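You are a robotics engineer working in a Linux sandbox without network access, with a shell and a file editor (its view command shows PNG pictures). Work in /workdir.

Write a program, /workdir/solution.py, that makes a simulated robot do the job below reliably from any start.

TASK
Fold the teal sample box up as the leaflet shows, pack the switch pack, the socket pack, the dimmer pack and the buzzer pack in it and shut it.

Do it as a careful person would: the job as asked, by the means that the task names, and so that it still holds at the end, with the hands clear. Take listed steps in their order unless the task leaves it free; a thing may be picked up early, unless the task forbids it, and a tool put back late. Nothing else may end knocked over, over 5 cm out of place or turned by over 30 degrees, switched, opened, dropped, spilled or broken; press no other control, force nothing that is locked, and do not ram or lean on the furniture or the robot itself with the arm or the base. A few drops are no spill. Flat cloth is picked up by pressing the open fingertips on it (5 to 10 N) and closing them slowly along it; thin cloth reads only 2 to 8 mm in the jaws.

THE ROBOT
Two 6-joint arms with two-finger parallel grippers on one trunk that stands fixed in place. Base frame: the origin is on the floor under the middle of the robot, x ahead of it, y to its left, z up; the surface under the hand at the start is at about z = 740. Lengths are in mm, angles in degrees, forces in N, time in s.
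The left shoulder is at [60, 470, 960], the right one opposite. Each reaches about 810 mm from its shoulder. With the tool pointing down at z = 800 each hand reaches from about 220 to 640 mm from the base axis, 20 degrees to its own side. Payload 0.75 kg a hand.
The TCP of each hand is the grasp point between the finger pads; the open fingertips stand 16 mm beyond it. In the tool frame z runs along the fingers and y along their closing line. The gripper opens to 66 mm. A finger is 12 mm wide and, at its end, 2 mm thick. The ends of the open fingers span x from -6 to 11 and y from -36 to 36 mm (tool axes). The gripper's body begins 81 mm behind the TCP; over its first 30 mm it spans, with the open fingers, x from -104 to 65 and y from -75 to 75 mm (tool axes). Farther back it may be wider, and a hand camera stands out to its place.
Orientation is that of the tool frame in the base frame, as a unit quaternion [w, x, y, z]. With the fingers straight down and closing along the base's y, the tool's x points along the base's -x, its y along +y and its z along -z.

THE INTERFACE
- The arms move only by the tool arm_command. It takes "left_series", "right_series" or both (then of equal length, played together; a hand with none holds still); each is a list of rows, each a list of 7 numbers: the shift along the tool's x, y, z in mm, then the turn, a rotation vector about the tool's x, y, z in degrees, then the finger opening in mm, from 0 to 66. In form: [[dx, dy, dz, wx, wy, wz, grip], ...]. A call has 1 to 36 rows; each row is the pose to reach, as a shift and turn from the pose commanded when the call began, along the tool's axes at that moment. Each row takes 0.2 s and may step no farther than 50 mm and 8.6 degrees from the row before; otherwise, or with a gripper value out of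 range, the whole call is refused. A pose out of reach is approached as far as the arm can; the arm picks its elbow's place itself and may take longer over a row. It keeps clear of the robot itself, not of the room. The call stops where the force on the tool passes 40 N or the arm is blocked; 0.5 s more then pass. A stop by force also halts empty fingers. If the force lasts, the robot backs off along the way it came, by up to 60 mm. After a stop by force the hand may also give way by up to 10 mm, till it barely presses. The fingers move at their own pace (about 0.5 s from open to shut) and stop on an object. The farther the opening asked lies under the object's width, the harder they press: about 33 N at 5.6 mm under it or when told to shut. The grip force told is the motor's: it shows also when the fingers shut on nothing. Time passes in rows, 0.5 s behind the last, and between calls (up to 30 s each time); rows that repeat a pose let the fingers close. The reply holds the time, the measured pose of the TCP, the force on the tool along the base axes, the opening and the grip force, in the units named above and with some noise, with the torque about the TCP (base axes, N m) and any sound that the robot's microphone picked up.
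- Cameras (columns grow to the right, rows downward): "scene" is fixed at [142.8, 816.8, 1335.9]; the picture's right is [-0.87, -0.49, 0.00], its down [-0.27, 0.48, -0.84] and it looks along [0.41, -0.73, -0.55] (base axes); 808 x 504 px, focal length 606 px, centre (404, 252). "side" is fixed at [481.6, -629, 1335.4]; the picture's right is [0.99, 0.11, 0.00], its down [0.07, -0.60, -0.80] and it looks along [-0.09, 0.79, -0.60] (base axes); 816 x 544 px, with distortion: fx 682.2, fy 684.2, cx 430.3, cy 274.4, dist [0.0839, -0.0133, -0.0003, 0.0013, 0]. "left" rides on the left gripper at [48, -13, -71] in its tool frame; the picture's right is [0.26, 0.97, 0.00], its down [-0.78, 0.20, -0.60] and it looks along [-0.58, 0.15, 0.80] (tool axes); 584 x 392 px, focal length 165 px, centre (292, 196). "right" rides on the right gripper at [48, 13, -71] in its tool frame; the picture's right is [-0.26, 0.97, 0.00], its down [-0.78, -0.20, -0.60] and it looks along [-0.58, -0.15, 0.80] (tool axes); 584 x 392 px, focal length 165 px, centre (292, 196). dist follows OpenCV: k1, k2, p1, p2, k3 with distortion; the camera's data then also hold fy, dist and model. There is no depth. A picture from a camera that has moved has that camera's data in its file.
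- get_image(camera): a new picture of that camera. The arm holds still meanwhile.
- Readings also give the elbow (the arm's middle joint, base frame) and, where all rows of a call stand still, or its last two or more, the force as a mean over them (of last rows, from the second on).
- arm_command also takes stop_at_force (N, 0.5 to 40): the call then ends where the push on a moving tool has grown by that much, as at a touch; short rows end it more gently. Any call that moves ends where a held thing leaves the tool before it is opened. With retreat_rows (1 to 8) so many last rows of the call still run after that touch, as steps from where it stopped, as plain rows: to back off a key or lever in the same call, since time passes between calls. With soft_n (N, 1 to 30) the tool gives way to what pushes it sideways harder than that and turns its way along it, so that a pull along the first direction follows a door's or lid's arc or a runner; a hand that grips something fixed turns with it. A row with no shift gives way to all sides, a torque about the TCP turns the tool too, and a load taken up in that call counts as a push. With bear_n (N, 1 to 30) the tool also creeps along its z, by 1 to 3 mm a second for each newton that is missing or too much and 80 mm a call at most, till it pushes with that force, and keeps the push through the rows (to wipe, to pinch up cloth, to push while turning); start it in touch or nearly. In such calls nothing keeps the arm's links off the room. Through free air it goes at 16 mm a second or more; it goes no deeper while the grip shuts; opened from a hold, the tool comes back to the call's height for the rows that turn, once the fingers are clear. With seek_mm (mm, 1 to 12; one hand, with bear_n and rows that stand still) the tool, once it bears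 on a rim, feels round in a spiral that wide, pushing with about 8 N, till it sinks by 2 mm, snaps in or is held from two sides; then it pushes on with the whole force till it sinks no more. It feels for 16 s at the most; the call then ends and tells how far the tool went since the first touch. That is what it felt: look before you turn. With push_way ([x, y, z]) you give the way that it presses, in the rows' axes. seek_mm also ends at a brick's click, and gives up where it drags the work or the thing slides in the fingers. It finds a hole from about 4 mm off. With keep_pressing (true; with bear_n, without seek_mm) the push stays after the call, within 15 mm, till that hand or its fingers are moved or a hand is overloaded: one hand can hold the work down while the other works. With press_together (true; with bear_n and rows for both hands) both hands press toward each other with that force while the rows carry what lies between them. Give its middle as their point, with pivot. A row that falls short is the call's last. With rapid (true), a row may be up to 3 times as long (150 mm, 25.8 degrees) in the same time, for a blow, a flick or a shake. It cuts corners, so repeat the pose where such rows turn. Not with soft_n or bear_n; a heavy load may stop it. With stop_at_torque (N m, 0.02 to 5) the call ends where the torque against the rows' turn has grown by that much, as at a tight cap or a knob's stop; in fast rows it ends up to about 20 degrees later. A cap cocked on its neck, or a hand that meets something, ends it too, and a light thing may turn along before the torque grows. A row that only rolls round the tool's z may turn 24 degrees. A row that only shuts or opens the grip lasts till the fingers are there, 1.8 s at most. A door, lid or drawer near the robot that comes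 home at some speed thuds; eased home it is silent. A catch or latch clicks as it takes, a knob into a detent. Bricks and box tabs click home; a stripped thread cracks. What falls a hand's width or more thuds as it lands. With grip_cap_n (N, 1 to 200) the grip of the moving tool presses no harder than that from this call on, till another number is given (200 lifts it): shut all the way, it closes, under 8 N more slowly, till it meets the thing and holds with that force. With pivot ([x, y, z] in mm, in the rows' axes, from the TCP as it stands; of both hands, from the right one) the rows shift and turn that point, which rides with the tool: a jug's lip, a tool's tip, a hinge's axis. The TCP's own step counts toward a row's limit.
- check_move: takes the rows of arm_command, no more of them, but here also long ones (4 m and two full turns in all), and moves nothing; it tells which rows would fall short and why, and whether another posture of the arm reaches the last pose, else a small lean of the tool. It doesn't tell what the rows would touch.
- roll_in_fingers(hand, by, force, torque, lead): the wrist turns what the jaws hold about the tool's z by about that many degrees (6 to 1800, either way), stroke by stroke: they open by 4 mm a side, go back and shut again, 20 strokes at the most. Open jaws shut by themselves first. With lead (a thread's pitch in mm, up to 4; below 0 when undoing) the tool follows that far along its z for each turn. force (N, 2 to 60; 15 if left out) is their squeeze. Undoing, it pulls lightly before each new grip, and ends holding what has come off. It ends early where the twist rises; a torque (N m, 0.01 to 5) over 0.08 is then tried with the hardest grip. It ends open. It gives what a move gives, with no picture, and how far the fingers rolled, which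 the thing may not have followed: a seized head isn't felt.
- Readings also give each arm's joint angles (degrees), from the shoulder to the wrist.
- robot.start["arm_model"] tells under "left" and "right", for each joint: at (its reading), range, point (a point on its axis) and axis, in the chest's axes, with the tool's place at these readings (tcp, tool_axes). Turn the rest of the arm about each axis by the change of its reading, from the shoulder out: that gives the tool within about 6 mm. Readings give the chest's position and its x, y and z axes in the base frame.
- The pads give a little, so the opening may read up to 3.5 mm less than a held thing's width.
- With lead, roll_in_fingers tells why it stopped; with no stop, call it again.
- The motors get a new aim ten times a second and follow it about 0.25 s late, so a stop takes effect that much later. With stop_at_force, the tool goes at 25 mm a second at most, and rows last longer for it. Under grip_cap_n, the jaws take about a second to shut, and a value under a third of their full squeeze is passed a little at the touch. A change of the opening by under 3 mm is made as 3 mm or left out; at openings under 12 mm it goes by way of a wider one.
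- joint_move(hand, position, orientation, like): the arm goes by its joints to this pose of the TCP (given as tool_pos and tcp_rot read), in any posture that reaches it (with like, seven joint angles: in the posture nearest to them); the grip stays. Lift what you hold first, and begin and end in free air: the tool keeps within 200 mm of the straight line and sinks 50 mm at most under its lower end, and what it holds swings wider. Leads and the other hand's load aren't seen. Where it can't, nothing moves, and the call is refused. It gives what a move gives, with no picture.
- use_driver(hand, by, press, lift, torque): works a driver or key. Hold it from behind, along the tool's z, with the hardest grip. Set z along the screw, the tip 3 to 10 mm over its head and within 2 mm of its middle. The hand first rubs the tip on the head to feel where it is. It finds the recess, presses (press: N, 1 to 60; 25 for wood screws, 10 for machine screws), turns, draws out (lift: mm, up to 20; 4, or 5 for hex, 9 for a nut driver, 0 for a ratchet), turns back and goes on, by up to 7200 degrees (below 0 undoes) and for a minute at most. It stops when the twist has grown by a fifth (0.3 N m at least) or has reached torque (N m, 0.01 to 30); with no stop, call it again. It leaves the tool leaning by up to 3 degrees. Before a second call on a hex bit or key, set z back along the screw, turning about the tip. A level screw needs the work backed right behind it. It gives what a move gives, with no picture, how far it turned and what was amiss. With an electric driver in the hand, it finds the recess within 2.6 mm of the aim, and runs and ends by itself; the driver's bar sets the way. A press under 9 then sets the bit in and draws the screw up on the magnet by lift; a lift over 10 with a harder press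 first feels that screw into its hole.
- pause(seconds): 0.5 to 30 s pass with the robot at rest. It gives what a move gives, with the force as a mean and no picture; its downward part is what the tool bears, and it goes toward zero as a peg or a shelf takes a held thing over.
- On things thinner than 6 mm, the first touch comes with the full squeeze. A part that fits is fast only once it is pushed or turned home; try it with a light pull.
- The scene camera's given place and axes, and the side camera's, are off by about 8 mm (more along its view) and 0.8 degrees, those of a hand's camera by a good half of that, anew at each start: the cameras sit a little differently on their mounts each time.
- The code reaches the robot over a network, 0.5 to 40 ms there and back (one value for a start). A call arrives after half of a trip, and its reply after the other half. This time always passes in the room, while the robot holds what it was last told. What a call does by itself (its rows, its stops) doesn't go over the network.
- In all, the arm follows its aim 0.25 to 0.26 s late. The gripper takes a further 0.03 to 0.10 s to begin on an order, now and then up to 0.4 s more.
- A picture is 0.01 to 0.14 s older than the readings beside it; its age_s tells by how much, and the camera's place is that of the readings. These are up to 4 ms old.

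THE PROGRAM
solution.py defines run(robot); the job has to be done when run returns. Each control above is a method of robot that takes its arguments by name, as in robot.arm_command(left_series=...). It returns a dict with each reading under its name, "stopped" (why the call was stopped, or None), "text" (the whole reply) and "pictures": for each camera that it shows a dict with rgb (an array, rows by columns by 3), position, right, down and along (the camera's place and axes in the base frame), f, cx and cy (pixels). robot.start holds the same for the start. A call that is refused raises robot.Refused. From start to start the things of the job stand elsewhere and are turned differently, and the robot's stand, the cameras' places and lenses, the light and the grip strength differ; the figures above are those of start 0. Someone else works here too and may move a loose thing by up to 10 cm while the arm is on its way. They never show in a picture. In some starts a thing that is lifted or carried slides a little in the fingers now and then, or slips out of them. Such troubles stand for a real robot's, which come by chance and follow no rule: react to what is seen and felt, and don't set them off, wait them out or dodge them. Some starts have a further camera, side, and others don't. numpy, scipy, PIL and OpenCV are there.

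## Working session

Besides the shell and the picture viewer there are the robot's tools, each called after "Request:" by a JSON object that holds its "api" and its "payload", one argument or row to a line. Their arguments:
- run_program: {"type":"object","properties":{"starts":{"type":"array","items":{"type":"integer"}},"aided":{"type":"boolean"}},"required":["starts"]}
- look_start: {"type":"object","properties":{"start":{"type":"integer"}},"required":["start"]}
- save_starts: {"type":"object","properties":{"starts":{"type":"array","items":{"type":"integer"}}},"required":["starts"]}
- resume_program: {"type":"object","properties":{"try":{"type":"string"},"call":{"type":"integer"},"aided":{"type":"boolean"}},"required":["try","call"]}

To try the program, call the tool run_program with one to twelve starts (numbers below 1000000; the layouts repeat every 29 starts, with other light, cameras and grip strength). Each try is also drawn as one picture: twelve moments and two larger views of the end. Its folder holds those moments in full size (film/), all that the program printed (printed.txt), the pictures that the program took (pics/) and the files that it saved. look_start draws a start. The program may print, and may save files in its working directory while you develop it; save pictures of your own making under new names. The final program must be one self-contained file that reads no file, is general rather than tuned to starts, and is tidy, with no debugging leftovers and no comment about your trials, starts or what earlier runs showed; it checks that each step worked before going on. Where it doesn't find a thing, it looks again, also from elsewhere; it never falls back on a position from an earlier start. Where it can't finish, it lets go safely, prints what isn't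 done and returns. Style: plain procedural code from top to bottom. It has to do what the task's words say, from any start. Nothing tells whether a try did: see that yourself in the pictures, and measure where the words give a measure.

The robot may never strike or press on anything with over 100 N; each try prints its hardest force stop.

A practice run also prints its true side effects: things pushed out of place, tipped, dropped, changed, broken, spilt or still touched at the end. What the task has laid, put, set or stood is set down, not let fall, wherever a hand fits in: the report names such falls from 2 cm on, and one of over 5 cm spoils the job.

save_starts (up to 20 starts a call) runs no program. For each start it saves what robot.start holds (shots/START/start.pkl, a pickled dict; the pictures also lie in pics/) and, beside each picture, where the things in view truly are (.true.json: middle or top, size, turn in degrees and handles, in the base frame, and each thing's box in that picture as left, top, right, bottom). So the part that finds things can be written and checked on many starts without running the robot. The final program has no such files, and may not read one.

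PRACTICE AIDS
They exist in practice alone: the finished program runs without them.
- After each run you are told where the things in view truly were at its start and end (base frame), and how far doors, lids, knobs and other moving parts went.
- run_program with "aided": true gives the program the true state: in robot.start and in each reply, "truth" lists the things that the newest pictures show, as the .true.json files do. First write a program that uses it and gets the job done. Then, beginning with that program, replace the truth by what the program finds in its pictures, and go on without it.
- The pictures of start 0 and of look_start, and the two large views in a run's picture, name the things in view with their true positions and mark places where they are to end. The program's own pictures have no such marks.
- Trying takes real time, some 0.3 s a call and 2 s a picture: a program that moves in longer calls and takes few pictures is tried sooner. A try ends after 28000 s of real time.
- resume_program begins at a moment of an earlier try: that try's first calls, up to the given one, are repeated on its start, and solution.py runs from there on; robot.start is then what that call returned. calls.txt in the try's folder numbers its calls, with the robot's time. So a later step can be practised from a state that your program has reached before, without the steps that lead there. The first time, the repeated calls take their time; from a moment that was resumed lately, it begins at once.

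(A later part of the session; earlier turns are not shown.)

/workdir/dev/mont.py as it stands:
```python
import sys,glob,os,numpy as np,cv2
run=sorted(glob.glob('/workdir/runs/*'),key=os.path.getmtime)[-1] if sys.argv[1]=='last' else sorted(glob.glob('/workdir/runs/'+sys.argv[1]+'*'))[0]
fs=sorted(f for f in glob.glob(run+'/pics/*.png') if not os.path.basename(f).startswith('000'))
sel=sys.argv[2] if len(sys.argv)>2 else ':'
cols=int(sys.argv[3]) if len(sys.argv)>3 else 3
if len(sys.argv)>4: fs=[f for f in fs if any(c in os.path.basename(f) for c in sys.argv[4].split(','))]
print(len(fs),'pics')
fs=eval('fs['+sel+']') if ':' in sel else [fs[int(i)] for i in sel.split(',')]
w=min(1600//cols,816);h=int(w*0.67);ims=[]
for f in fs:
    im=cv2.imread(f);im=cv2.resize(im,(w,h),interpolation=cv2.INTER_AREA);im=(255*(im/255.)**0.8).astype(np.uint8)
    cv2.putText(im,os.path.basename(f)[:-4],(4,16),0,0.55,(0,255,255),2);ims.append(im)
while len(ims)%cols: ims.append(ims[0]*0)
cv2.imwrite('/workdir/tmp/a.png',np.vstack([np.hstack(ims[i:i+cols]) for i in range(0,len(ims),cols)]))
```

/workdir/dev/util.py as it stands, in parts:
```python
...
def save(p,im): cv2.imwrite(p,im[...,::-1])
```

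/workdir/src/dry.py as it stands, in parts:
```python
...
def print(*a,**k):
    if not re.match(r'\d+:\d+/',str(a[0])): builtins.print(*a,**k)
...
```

```bash
cd /workdir; cmp solution.py tmp/final_088.py && echo same; for d in runs/088_*; do echo $d $(cat $d/printed.txt | head -3); done; ls runs/088_start1229/film; cat /tmp/mont.py; python3 - <<'E'
from PIL import Image,ImageDraw
import glob
ds=[f'/workdir/runs/088_start{s}' for s in (1244,1246,1231,1243,1221,1241,1227,1226,1235,1219,1229,1242)]
o=Image.new('RGB',(4*438,6*240))
for i,d in enumerate(ds):
    fs=sorted(f for f in glob.glob(d+'/pics/*.png') if 'left' in f or 'right' in f)
    for k,f in enumerate((fs[-4] if len(fs)>4 else fs[0],fs[-1])):
        im=Image.open(f).convert('RGB').crop((0,0,584,320)).resize((438,240));ImageDraw.Draw(im).text((4,4),d[-4:]+' '+f.split('/')[-1],fill='yellow')
        o.paste(im,((i%2*2+k)*438,i//2*240))
o.save('/workdir/tmp/a.png')
E
```

```text
same
runs/088_start1219
runs/088_start1221
runs/088_start1226
runs/088_start1227
runs/088_start1229
runs/088_start1231
runs/088_start1235
runs/088_start1241
runs/088_start1242
runs/088_start1243
runs/088_start1244 Trouble: the left back ear does not stay in.
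runs/088_start1246
00_0s.png
01_46s.png
02_88s.png
03_123s.png
04_172s.png
05_257s.png
06_407s.png
07_569s.png
08_744s.png
09_869s.png
10_1018s.png
11_1149s.png
import sys,cv2,numpy as np,glob
d=sys.argv[1];fs=sorted(glob.glob(f'/workdir/runs/{d}/pics/*.png'),key=lambda f:int(f.split('/')[-1].split('_')[0]))
sel=sys.argv[2];cols=int(sys.argv[3]);W=int(sys.argv[4]) if len(sys.argv)>4 else 420
fs=eval(f'fs[{sel}]') if ':' in sel else [f for f in fs if int(f.split('/')[-1].split('_')[0]) in map(int,sel.split(','))]
ims=[]
for f in fs:
    im=cv2.imread(f);im=cv2.resize(im,(W,W*2//3),interpolation=cv2.INTER_AREA);cv2.putText(im,f.split('/')[-1][:-4],(4,14),0,.5,(0,255,255),1);ims.append(im)
while len(ims)%cols: ims.append(ims[0]*0)
cv2.imwrite('/workdir/tmp/a.png',np.vstack([np.hstack(ims[i:i+cols]) for i in range(0,len(ims),cols)]))
```

View /workdir/tmp/a.png

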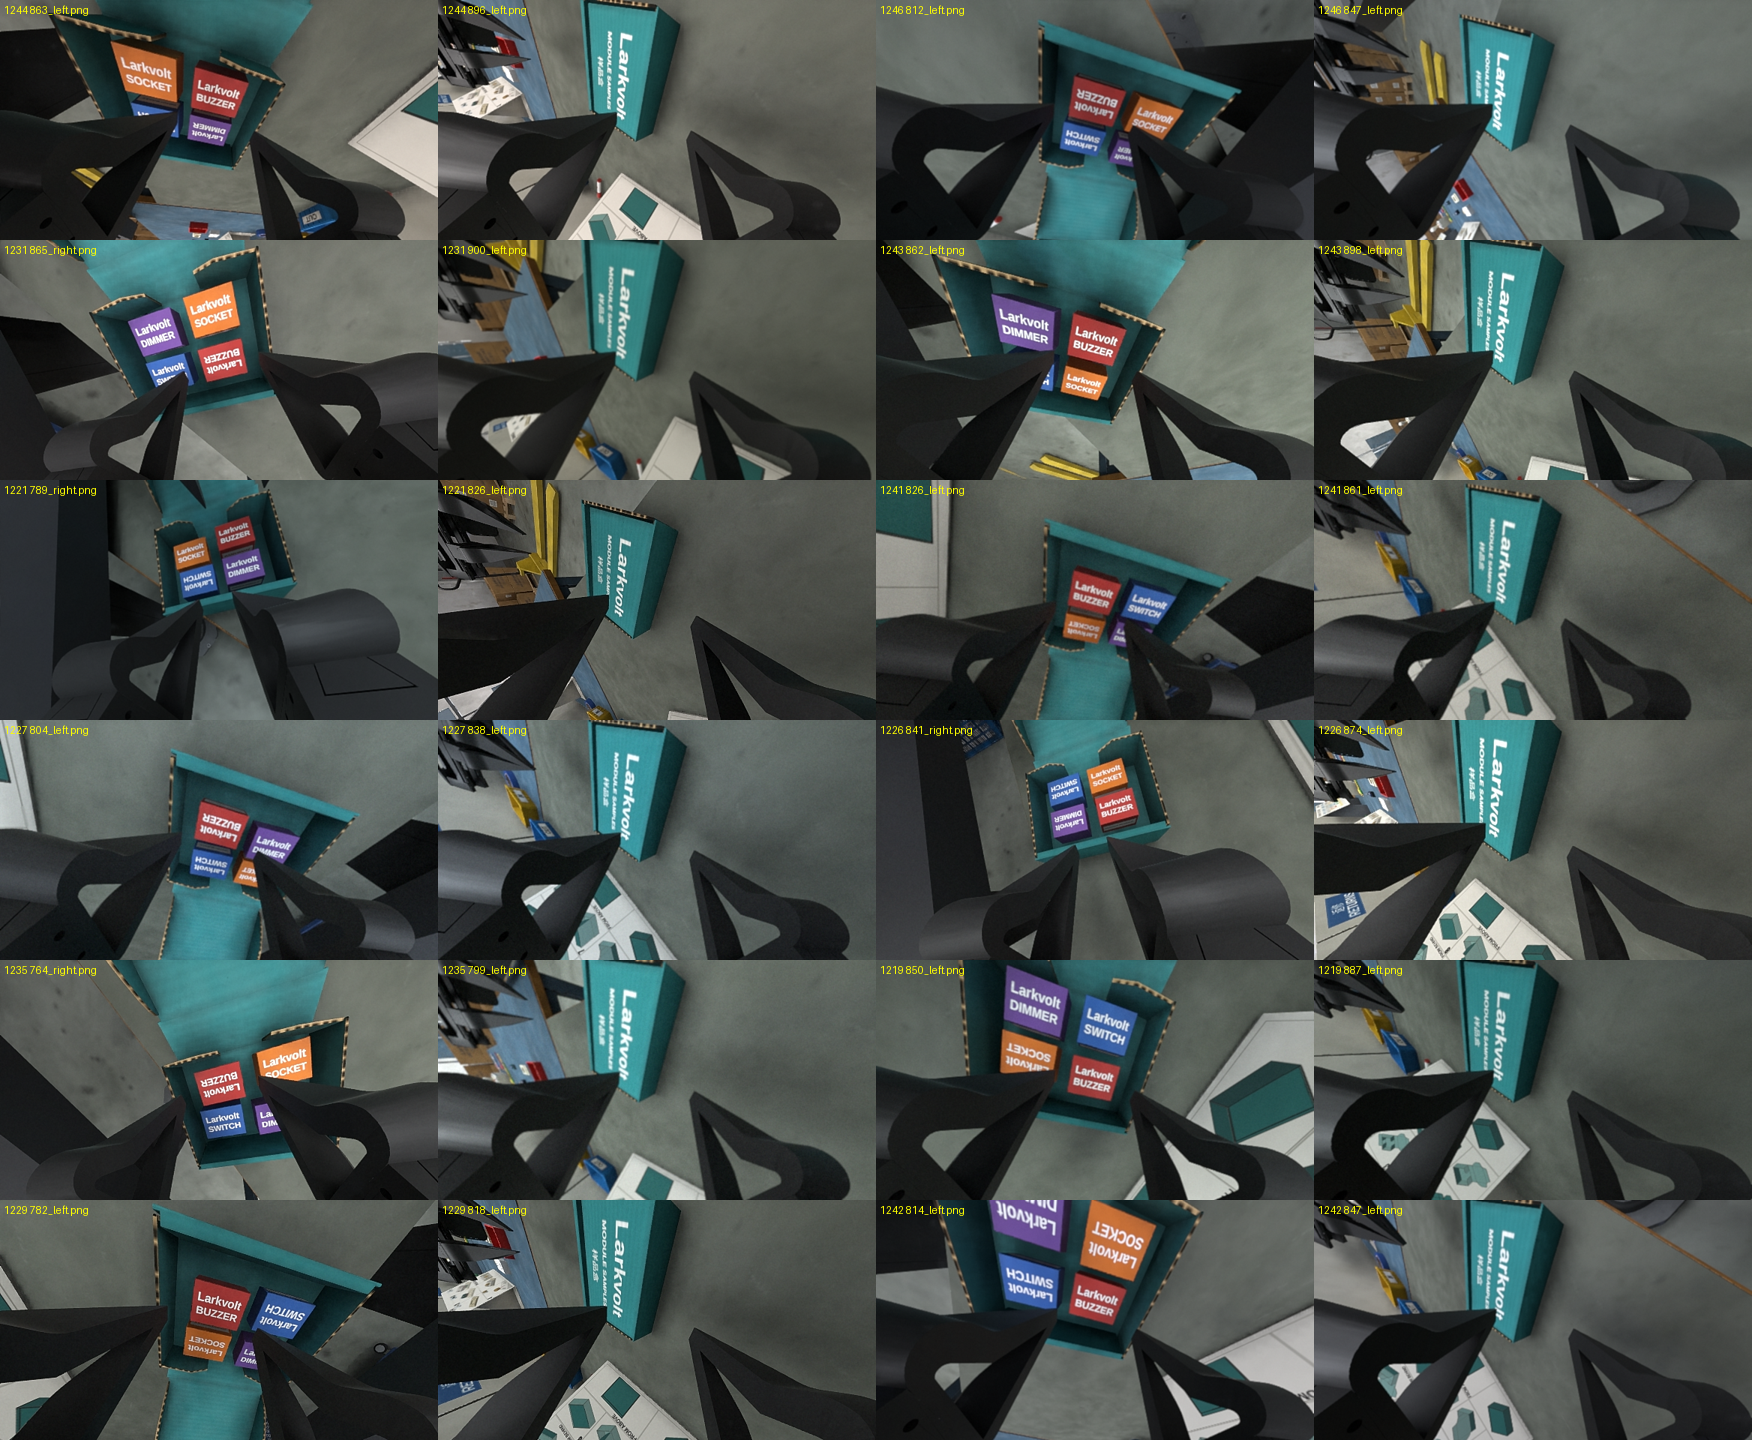

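```bash
cd /workdir; cat /tmp/chk.py; python3 /tmp/chk.py 088 | cut -c1-260; head -5 runs/088_start1226/calls.txt | cut -c1-200; for d in runs/088_*; do echo == $d; grep -i "stop\|left the tool\|thud\|slip\|blocked" $d/calls.txt | cut -c1-190 | head -12; done
```

```text
import glob,re,sys,numpy as np
for d in sorted(glob.glob(f'/workdir/runs/{sys.argv[1]}_start*')):
    T=open(d+'/log.txt').read();L=T.split('\n');last={}
    for l in L:
        if '|' not in l: continue
        t=l.split('|',1)[1];m=re.match(r' (-?\d+) (-?\d+) y(-?\d+) z',t)
        if m: box=np.array(list(map(int,m.groups())))
        for a,x,y,z,w,tl in re.findall(r'([a-z]{3}):(-?\d+) (-?\d+) (\d+) y(-?\d+) t(\d+)',t):
            c,s=np.cos(np.radians(box[2])),np.sin(np.radians(box[2]));dx,dy=int(x)-box[0],int(y)-box[1]
            last[a]=(round(c*dx+s*dy),round(-s*dx+c*dy),int(z)-740)
    cnt=lambda p:len(re.findall(p,T))
    print(d.split('start')[-1],*[f'{x},{y},{z}' for x,y,z in last.values()],'| roll',len(glob.glob(d+'/state_roll_over*')),'swing',len(glob.glob(d+'/state_swing*')),'press',len(glob.glob(d+'/state_press_lid*')),'reach',cnt('out of reach'),'backoff',cnt('back_off'),'slip',cnt('left the tool'),'thud',cnt('thud'),'takes',cnt(r'best_carry [a-z]* pack \('),'tips',cnt('plan_for tip'))
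1 14.5 s arm_command
2 17.2 s arm_command
3 17.3 s get_image
4 21.4 s arm_command
5 21.4 s get_image
== runs/088_start1219
== runs/088_start1221
== runs/088_start1226
== runs/088_start1227
== runs/088_start1229
== runs/088_start1231
== runs/088_start1235
== runs/088_start1241
== runs/088_start1242
== runs/088_start1243
== runs/088_start1244
== runs/088_start1246Traceback (most recent call last):
  File "/tmp/chk.py", line 3, in <module>
    T=open(d+'/log.txt').read();L=T.split('\n');last={}
      ~~~~^^^^^^^^^^^^^^
FileNotFoundError: [Errno 2] No such file or directory: '/workdir/runs/088_start1219/log.txt'
```

```bash
cd /workdir; python3 - <<'E'
import ast,re,collections
s=open('solution.py').read();t=ast.parse(s)
names=collections.Counter(re.findall(r'[A-Za-z_]\w*',s))
top=[n.name for n in t.body if isinstance(n,(ast.FunctionDef,ast.ClassDef))]+[x.id for n in t.body if isinstance(n,ast.Assign) for tg in n.targets for x in ast.walk(tg) if isinstance(x,ast.Name)]+[(a.asname or a.name) for n in t.body if isinstance(n,(ast.Import,ast.ImportFrom)) for a in n.names]
print('unused',[n for n in top if names[n]<2 and n!='run'],'dups',[n for n,c in collections.Counter(top).items() if c>1])
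for f in t.body:
    if isinstance(f,ast.FunctionDef):
        st={x.id for x in ast.walk(f) if isinstance(x,ast.Name) and isinstance(x.ctx,ast.Store)}|{a.arg for a in f.args.args}
        ld={x.id for x in ast.walk(f) if isinstance(x,ast.Name) and isinstance(x.ctx,ast.Load)}
        if st-ld-{'_'}: print(f.name,st-ld-{'_'})
E
grep -n "print(" solution.py; grep -n -i "trial\|run 0\|start [0-9]\|debug\|todo:" solution.py | head; sed -n 1,40p solution.py
```

```text
unused [] dups []
2631:            print(f"Trouble: {reason}.")
2635:        print("Not done: " + "; ".join(step[0] for step in todo) + ".")
2639:        print(f"The hands stay above the table: {reason}.")
842:        trial = {**angles, name: angle}
843:        panels, flat, away, along = box_edges(view, spot, trial)
845:        _, _, offset, found = find_edges(view, placed(bent(folded(trial), panels[own], flat[own]), spot),
2625:            while todo:
2634:    if todo:
"""Fold the teal sample box, pack the four packs in it and shut it.

Lengths are in mm, angles in degrees and forces in N. The box frame has its origin on the table under the middle of
the box's floor, y toward the lid and z up. A pose is (position, rotation, finger opening) of a tool.
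"""
import functools
import itertools
import re

import cv2
import numpy as np
from scipy.ndimage import map_coordinates
from scipy.optimize import least_squares
from scipy.spatial import cKDTree
from scipy.spatial.transform import Rotation

S = {}  # all that is known about the robot and the scene, filled in by run()


class GiveUp(Exception):
    """The job cannot go on; the text says why."""


# ---------------------------------------------------------------- geometry

EX, EY, EZ = np.eye(3)
TABLE = 740.0


def sin(a):
    return np.sin(np.radians(a))


def cos(a):
    return np.cos(np.radians(a))


def atan(y, x):
    return np.degrees(np.arctan2(y, x))
```

```bash
cd /workdir; ls runs/088_start1244/pics/*.png | xargs -n1 basename | tr '\n' ' ' | sed 's/.png//g'; echo; awk '{print $1,$2,$4}' runs/088_start1244/calls.txt | grep get_image | awk '{printf "%s@%d ",$1,$2}'; echo; cat runs/088_start1244/pics/$(ls runs/088_start1244/pics | grep json | sed -n 40p) | head -c 600
```

```text
000_left 000_right 000_scene 000_side 004_right 007_right 009_right 012_right 018_left 021_left 025_left 028_left 031_left 034_left 036_left 048_left 066_left 082_left 086_left 093_left 096_left 109_left 126_left 143_left 146_left 159_left 174_left 189_left 205_left 217_left 233_left 235_right 241_left 251_left 255_right 260_left 273_left 284_left 286_left 295_left 302_left 305_left 313_left 321_left 325_left 338_left 350_left 366_left 378_left 381_right 397_left 403_left 405_left 413_right 421_right 468_right 469_right 472_right 474_right 485_left 493_left 495_left 502_left 503_left 505_left 506_scene 507_side 509_left 510_scene 511_side 513_left 514_scene 515_side 517_left 520_right 526_left 531_left 536_left 543_left 549_left 555_left 560_left 565_left 567_left 576_left 578_left 590_left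 596_left 598_left 608_left 621_left 636_left 649_left 651_left 663_left 673_left 687_left 689_left 701_left 703_left 714_left 716_left 724_left 726_left 739_right 747_right 756_right 758_right 774_left 783_left 792_left 795_right 797_right 799_right 812_left 821_left 828_left 831_right 847_left 856_left 863_left 865_right 868_left 896_left 
3@16 5@24 7@28 9@35 13@48 15@53 18@61 20@65 22@70 24@77 26@81 36@95 51@112 64@130 67@145 73@153 76@159 87@175 102@194 118@212 120@216 132@231 146@248 159@267 174@287 185@301 200@318 202@322 208@329 216@353 220@360 225@367 236@393 246@413 248@417 256@441 263@459 265@463 273@486 280@504 284@512 296@528 307@543 323@563 334@578 337@597 352@617 358@628 360@629 367@637 375@649 421@705 422@705 424@708 426@714 437@731 444@746 446@750 453@759 454@760 456@763 457@765 458@765 460@769 461@775 462@775 464@781 465@787 466@787 468@790 471@810 477@816 482@822 487@828 493@836 499@843 505@850 510@857 515@869 517@873 525@884 527@888 539@901 545@909 547@913 556@927 569@943 584@963 596@981 598@985 610@1001 620@1019 633@1037 635@1041 647@1057 649@1058 660@1073 662@1076 669@1085 671@1089 684@1106 692@1117 701@1125 703@1128 718@1150 727@1161 736@1168 739@1175 741@1177 743@1179 755@1199 764@1207 771@1214 774@1224 790@1247 799@1257 805@1263 807@1268 810@1276 838@1317 
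{"position": [360.9, 299.0, 922.5], "right": [0.0026, 0.9998, 0.0201], "down": [0.782, -0.0146, 0.6231], "along": [0.6233, 0.0141, -0.7819], "f": 164.8, "cx": 292.0, "cy": 196.0, "age_s": 0.03}
```

View /workdir/runs/088_start1244/film.png

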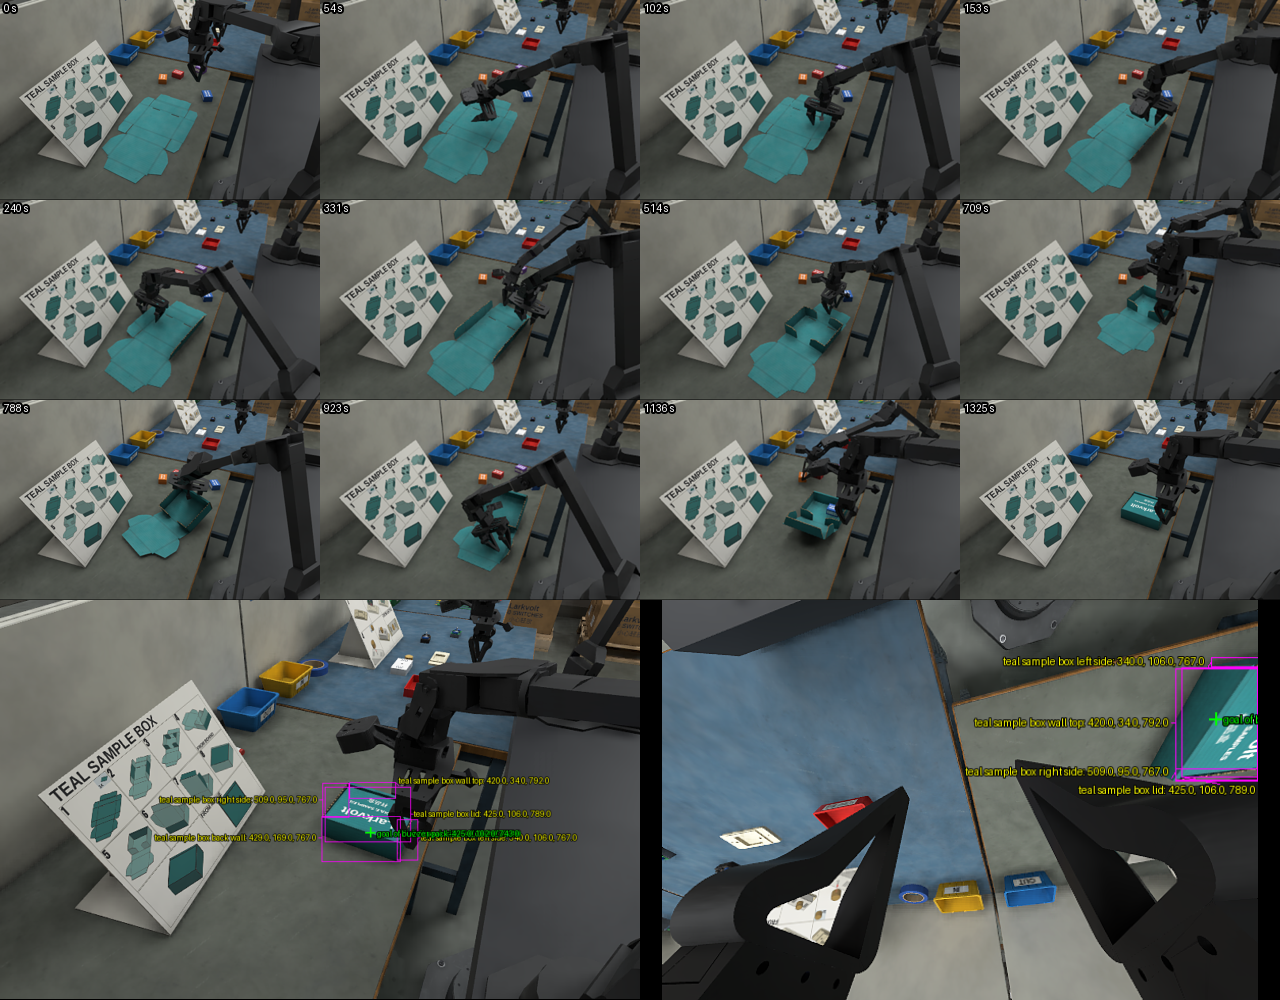

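```bash
cd /workdir; python3 /tmp/mont.py 088_start1244 472,474,485,493,495,502,503,505,506,509,513,517 4 440; sed -n '/^def see_box/,/^def [a-z_]*pack/p' src/f_find.py | head -90
```

```text
def see_box(hand, unsure=(), guesses=({},), higher=25):
    """Look at the box, from elsewhere if need be. unsure: how far creases may be off; guesses: how they may stand."""
    unsure, known = dict(unsure), S["angles"]
    if known["floor"] > 10 and len(guesses) == 1:
        guesses = [{}, {"floor": 0, "back wall": known["back wall"] - 3}]
    for attempt, style in enumerate(LOOKOUTS):
        view, fits = look(hand), []
        for searching in (False, True):
            for guess in guesses:
                S["angles"] = {**known, **guess}
                fits.append(track_box(view, find_box([view]) if searching else S["box"], unsure))
            S["angles"] = known
            fit = max(filter(None, fits), key=lambda f: f["count"] * f["share"], default=None)
            if fit and fit["share"] > 0.65:
                break
        if fit:
            S["box"] = fit["spot"]
            if all(fit["spread"][(9 + NAMES.index(name),) * 2] < 3 ** 2 for name in unsure) or attempt > 1:
                S["angles"] = {name: a * (name in unsure or abs(a) > 3) for name, a in fit["angles"].items()}
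                note_packs(view)
                return
        elif attempt:
            S["box"] = find_box([look(camera) for camera in S["cameras"]])
            if attempt == 1 and S["locked"] and not S["packed"]:
                guesses = [*guesses, *({"floor": tilt, "back wall": back} for tilt, back in TRAY_TILTS)]
        elif not is_holding(hand):
            go(hand, [shifted(wanted(hand), max(TABLE + 125 + higher - tip_of(wanted(hand))[2], 1) * EZ)])
        pose = lookout(hand, placed([0, 30, 0], S["box"]), (style[0] + higher, *style[1:]))
        if pose:
            travel(hand, pose)
    raise GiveUp("the box cannot be made out")


def look_down(place, height):
    """A view of a place on the table, by the hand that can come nearest to it."""
    poses = [(hand, lookout(hand, np.r_[place, TABLE], (height, 0, 0, 0))) for hand in HANDS]
    hand, pose = min(poses, key=lambda x: norm(tip_of(x[1])[:2] - place) + 10 * at_rest(x[0]) if x[1] else 999)
    if pose:
        travel(hand, pose)
    return look(hand)


def look_for_pack(name, hand=None):
```

View /workdir/tmp/a.png

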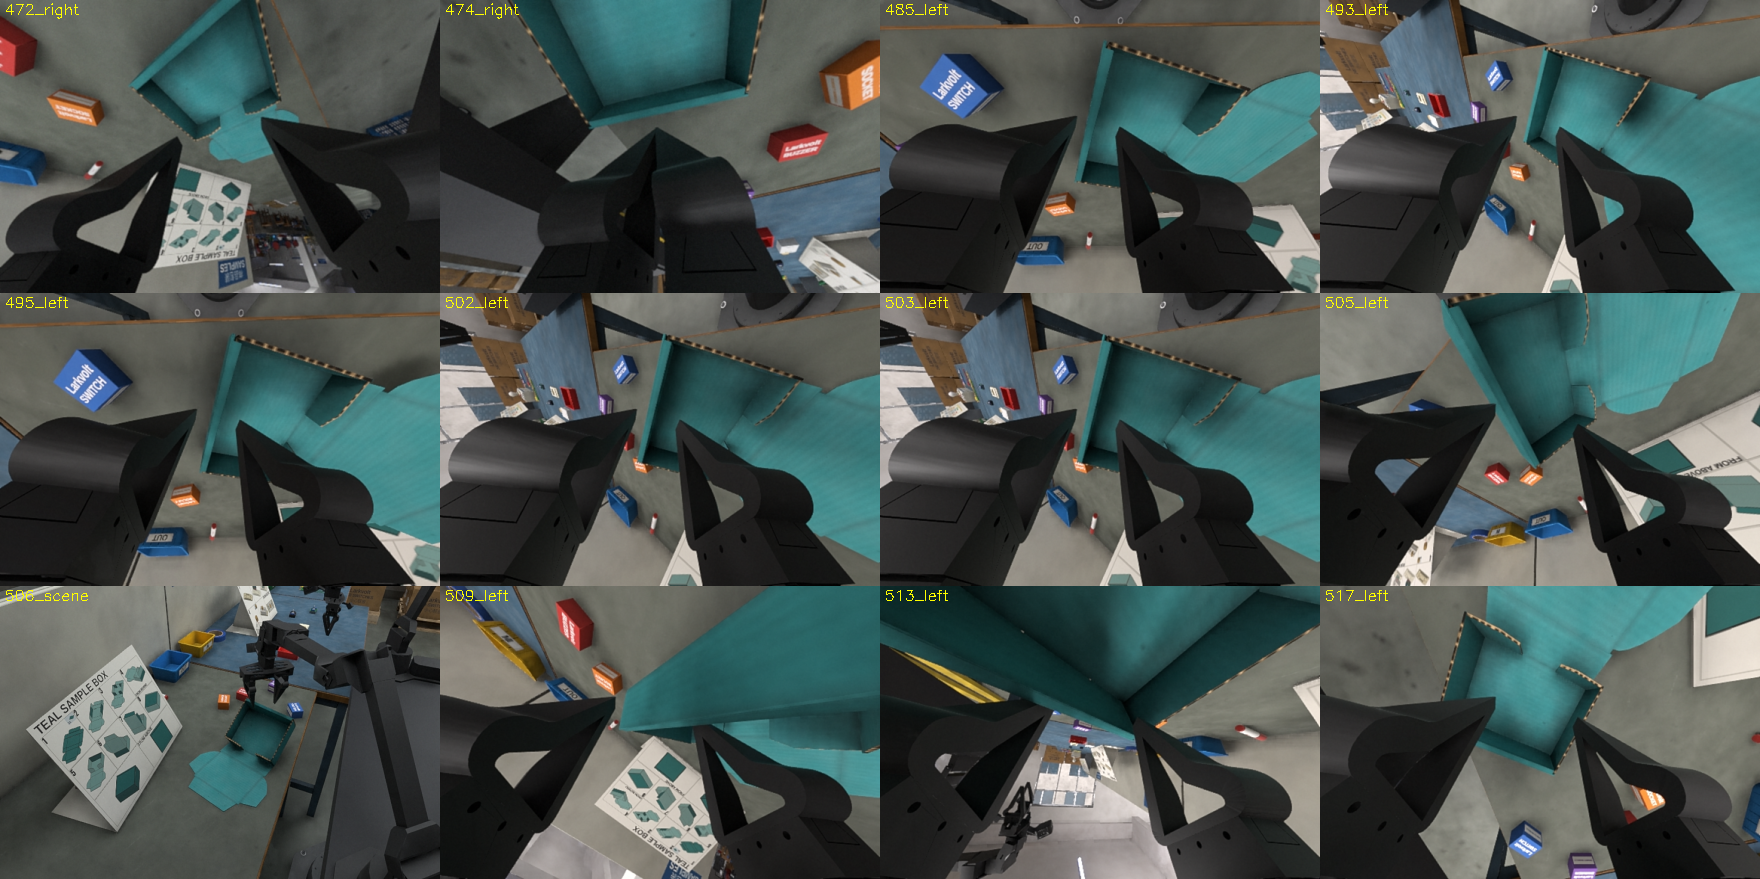

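```bash
cd /workdir; ls -l --time-style=full-iso runs/088_*/film.png | awk '{print $7,$9}' | cut -c1-8,19-; grep -n "^LOOKOUTS" -A2 src/*.py; sed -n '/^def lookout/,/^def /p' src/f_find.py; sed -n '/^def travel/,/^def /p' src/f_find.py
```

```text
00:00:00 runs/088_start1219/film.png
00:00:00 runs/088_start1221/film.png
00:00:00 runs/088_start1226/film.png
00:00:00 runs/088_start1227/film.png
00:00:00 runs/088_start1229/film.png
00:00:00 runs/088_start1231/film.png
00:00:00 runs/088_start1235/film.png
00:00:00 runs/088_start1241/film.png
00:00:00 runs/088_start1242/film.png
00:00:00 runs/088_start1243/film.png
00:00:00 runs/088_start1244/film.png
00:00:00 runs/088_start1246/film.png
src/f_find.py:4:LOOKOUTS = [(125, 0, 0, 0), (85, 35, 20, -70), (75, 35, -25, 30), (85, -10, 20, 70), (75, 12, -25, -30),
src/f_find.py-5-            (95, 12, 12, 100)]
src/f_find.py-6-TRAY_TILTS = [(0, 0), (0, 18), (0, 33), (26, 26), (34, 34), (42, 42)]  # how the floor and the back wall may rest
def lookout(hand, point, style):
    """A pose of this style from which the hand's camera sees a point of the table, as near to it as there is room."""
    height, lean, sway, roll = style
    out = unit((point - SHOULDER[hand]) * [1, 1, 0])
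    across = np.cross(EZ, out) * SIDE[hand]
    R = frame(out * np.tan(np.radians(lean + 15 * (hand == "right"))) + across * np.tan(np.radians(sway)) - EZ,
              across * SIDE[hand]) @ rot(2, roll * SIDE[hand])
    for back, up in sorted(grid(range(-100, 201, 25), (0, 40, 80)), key=lambda offset: np.abs(offset).sum()):
        p = point - back * out + (height + up) * EZ - R @ TIP
        q, stretch, _ = inverse(hand, p, R)
        if stretch < 590 and path_room(hand, q[None], 66)[0] > 15:
            return p, R, 66
    return None


def find_box(views):
def travel(hand, goal, carrying=False):
    """Take a hand through free air to a pose, the other one away if it is in the way. False if a load slips out."""
    other, opening, barred = OTHER[hand], wanted(hand)[2], False
    for attempt in range(8):
        path, margin = free_path(hand, goal)
        if (margin < -3 or barred) and not at_rest(other) and not is_holding(other):
            if goal is not REST[hand] or free_path(other, REST[other])[1] > margin:
                rest(other)
            elif barred:
                back_off(other, 66)
            path, margin = free_path(hand, goal)
        if margin < -15:
            if attempt > 2:
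                raise GiveUp(f"the {hand} hand has no free way")
            back_off(hand, opening)
            continue
        if go(hand, path, step=46, turn=8, carrying=carrying):
            return True
        if carrying and "left the tool" in (S["reply"]["stopped"] or ""):
            return False
        barred = "would meet the other arm" in S["reply"]["text"]
        if not is_stretched(hand):
            back_off(hand, opening)
    raise GiveUp(f"the {hand} hand is blocked")


def is_stretched(hand):
```

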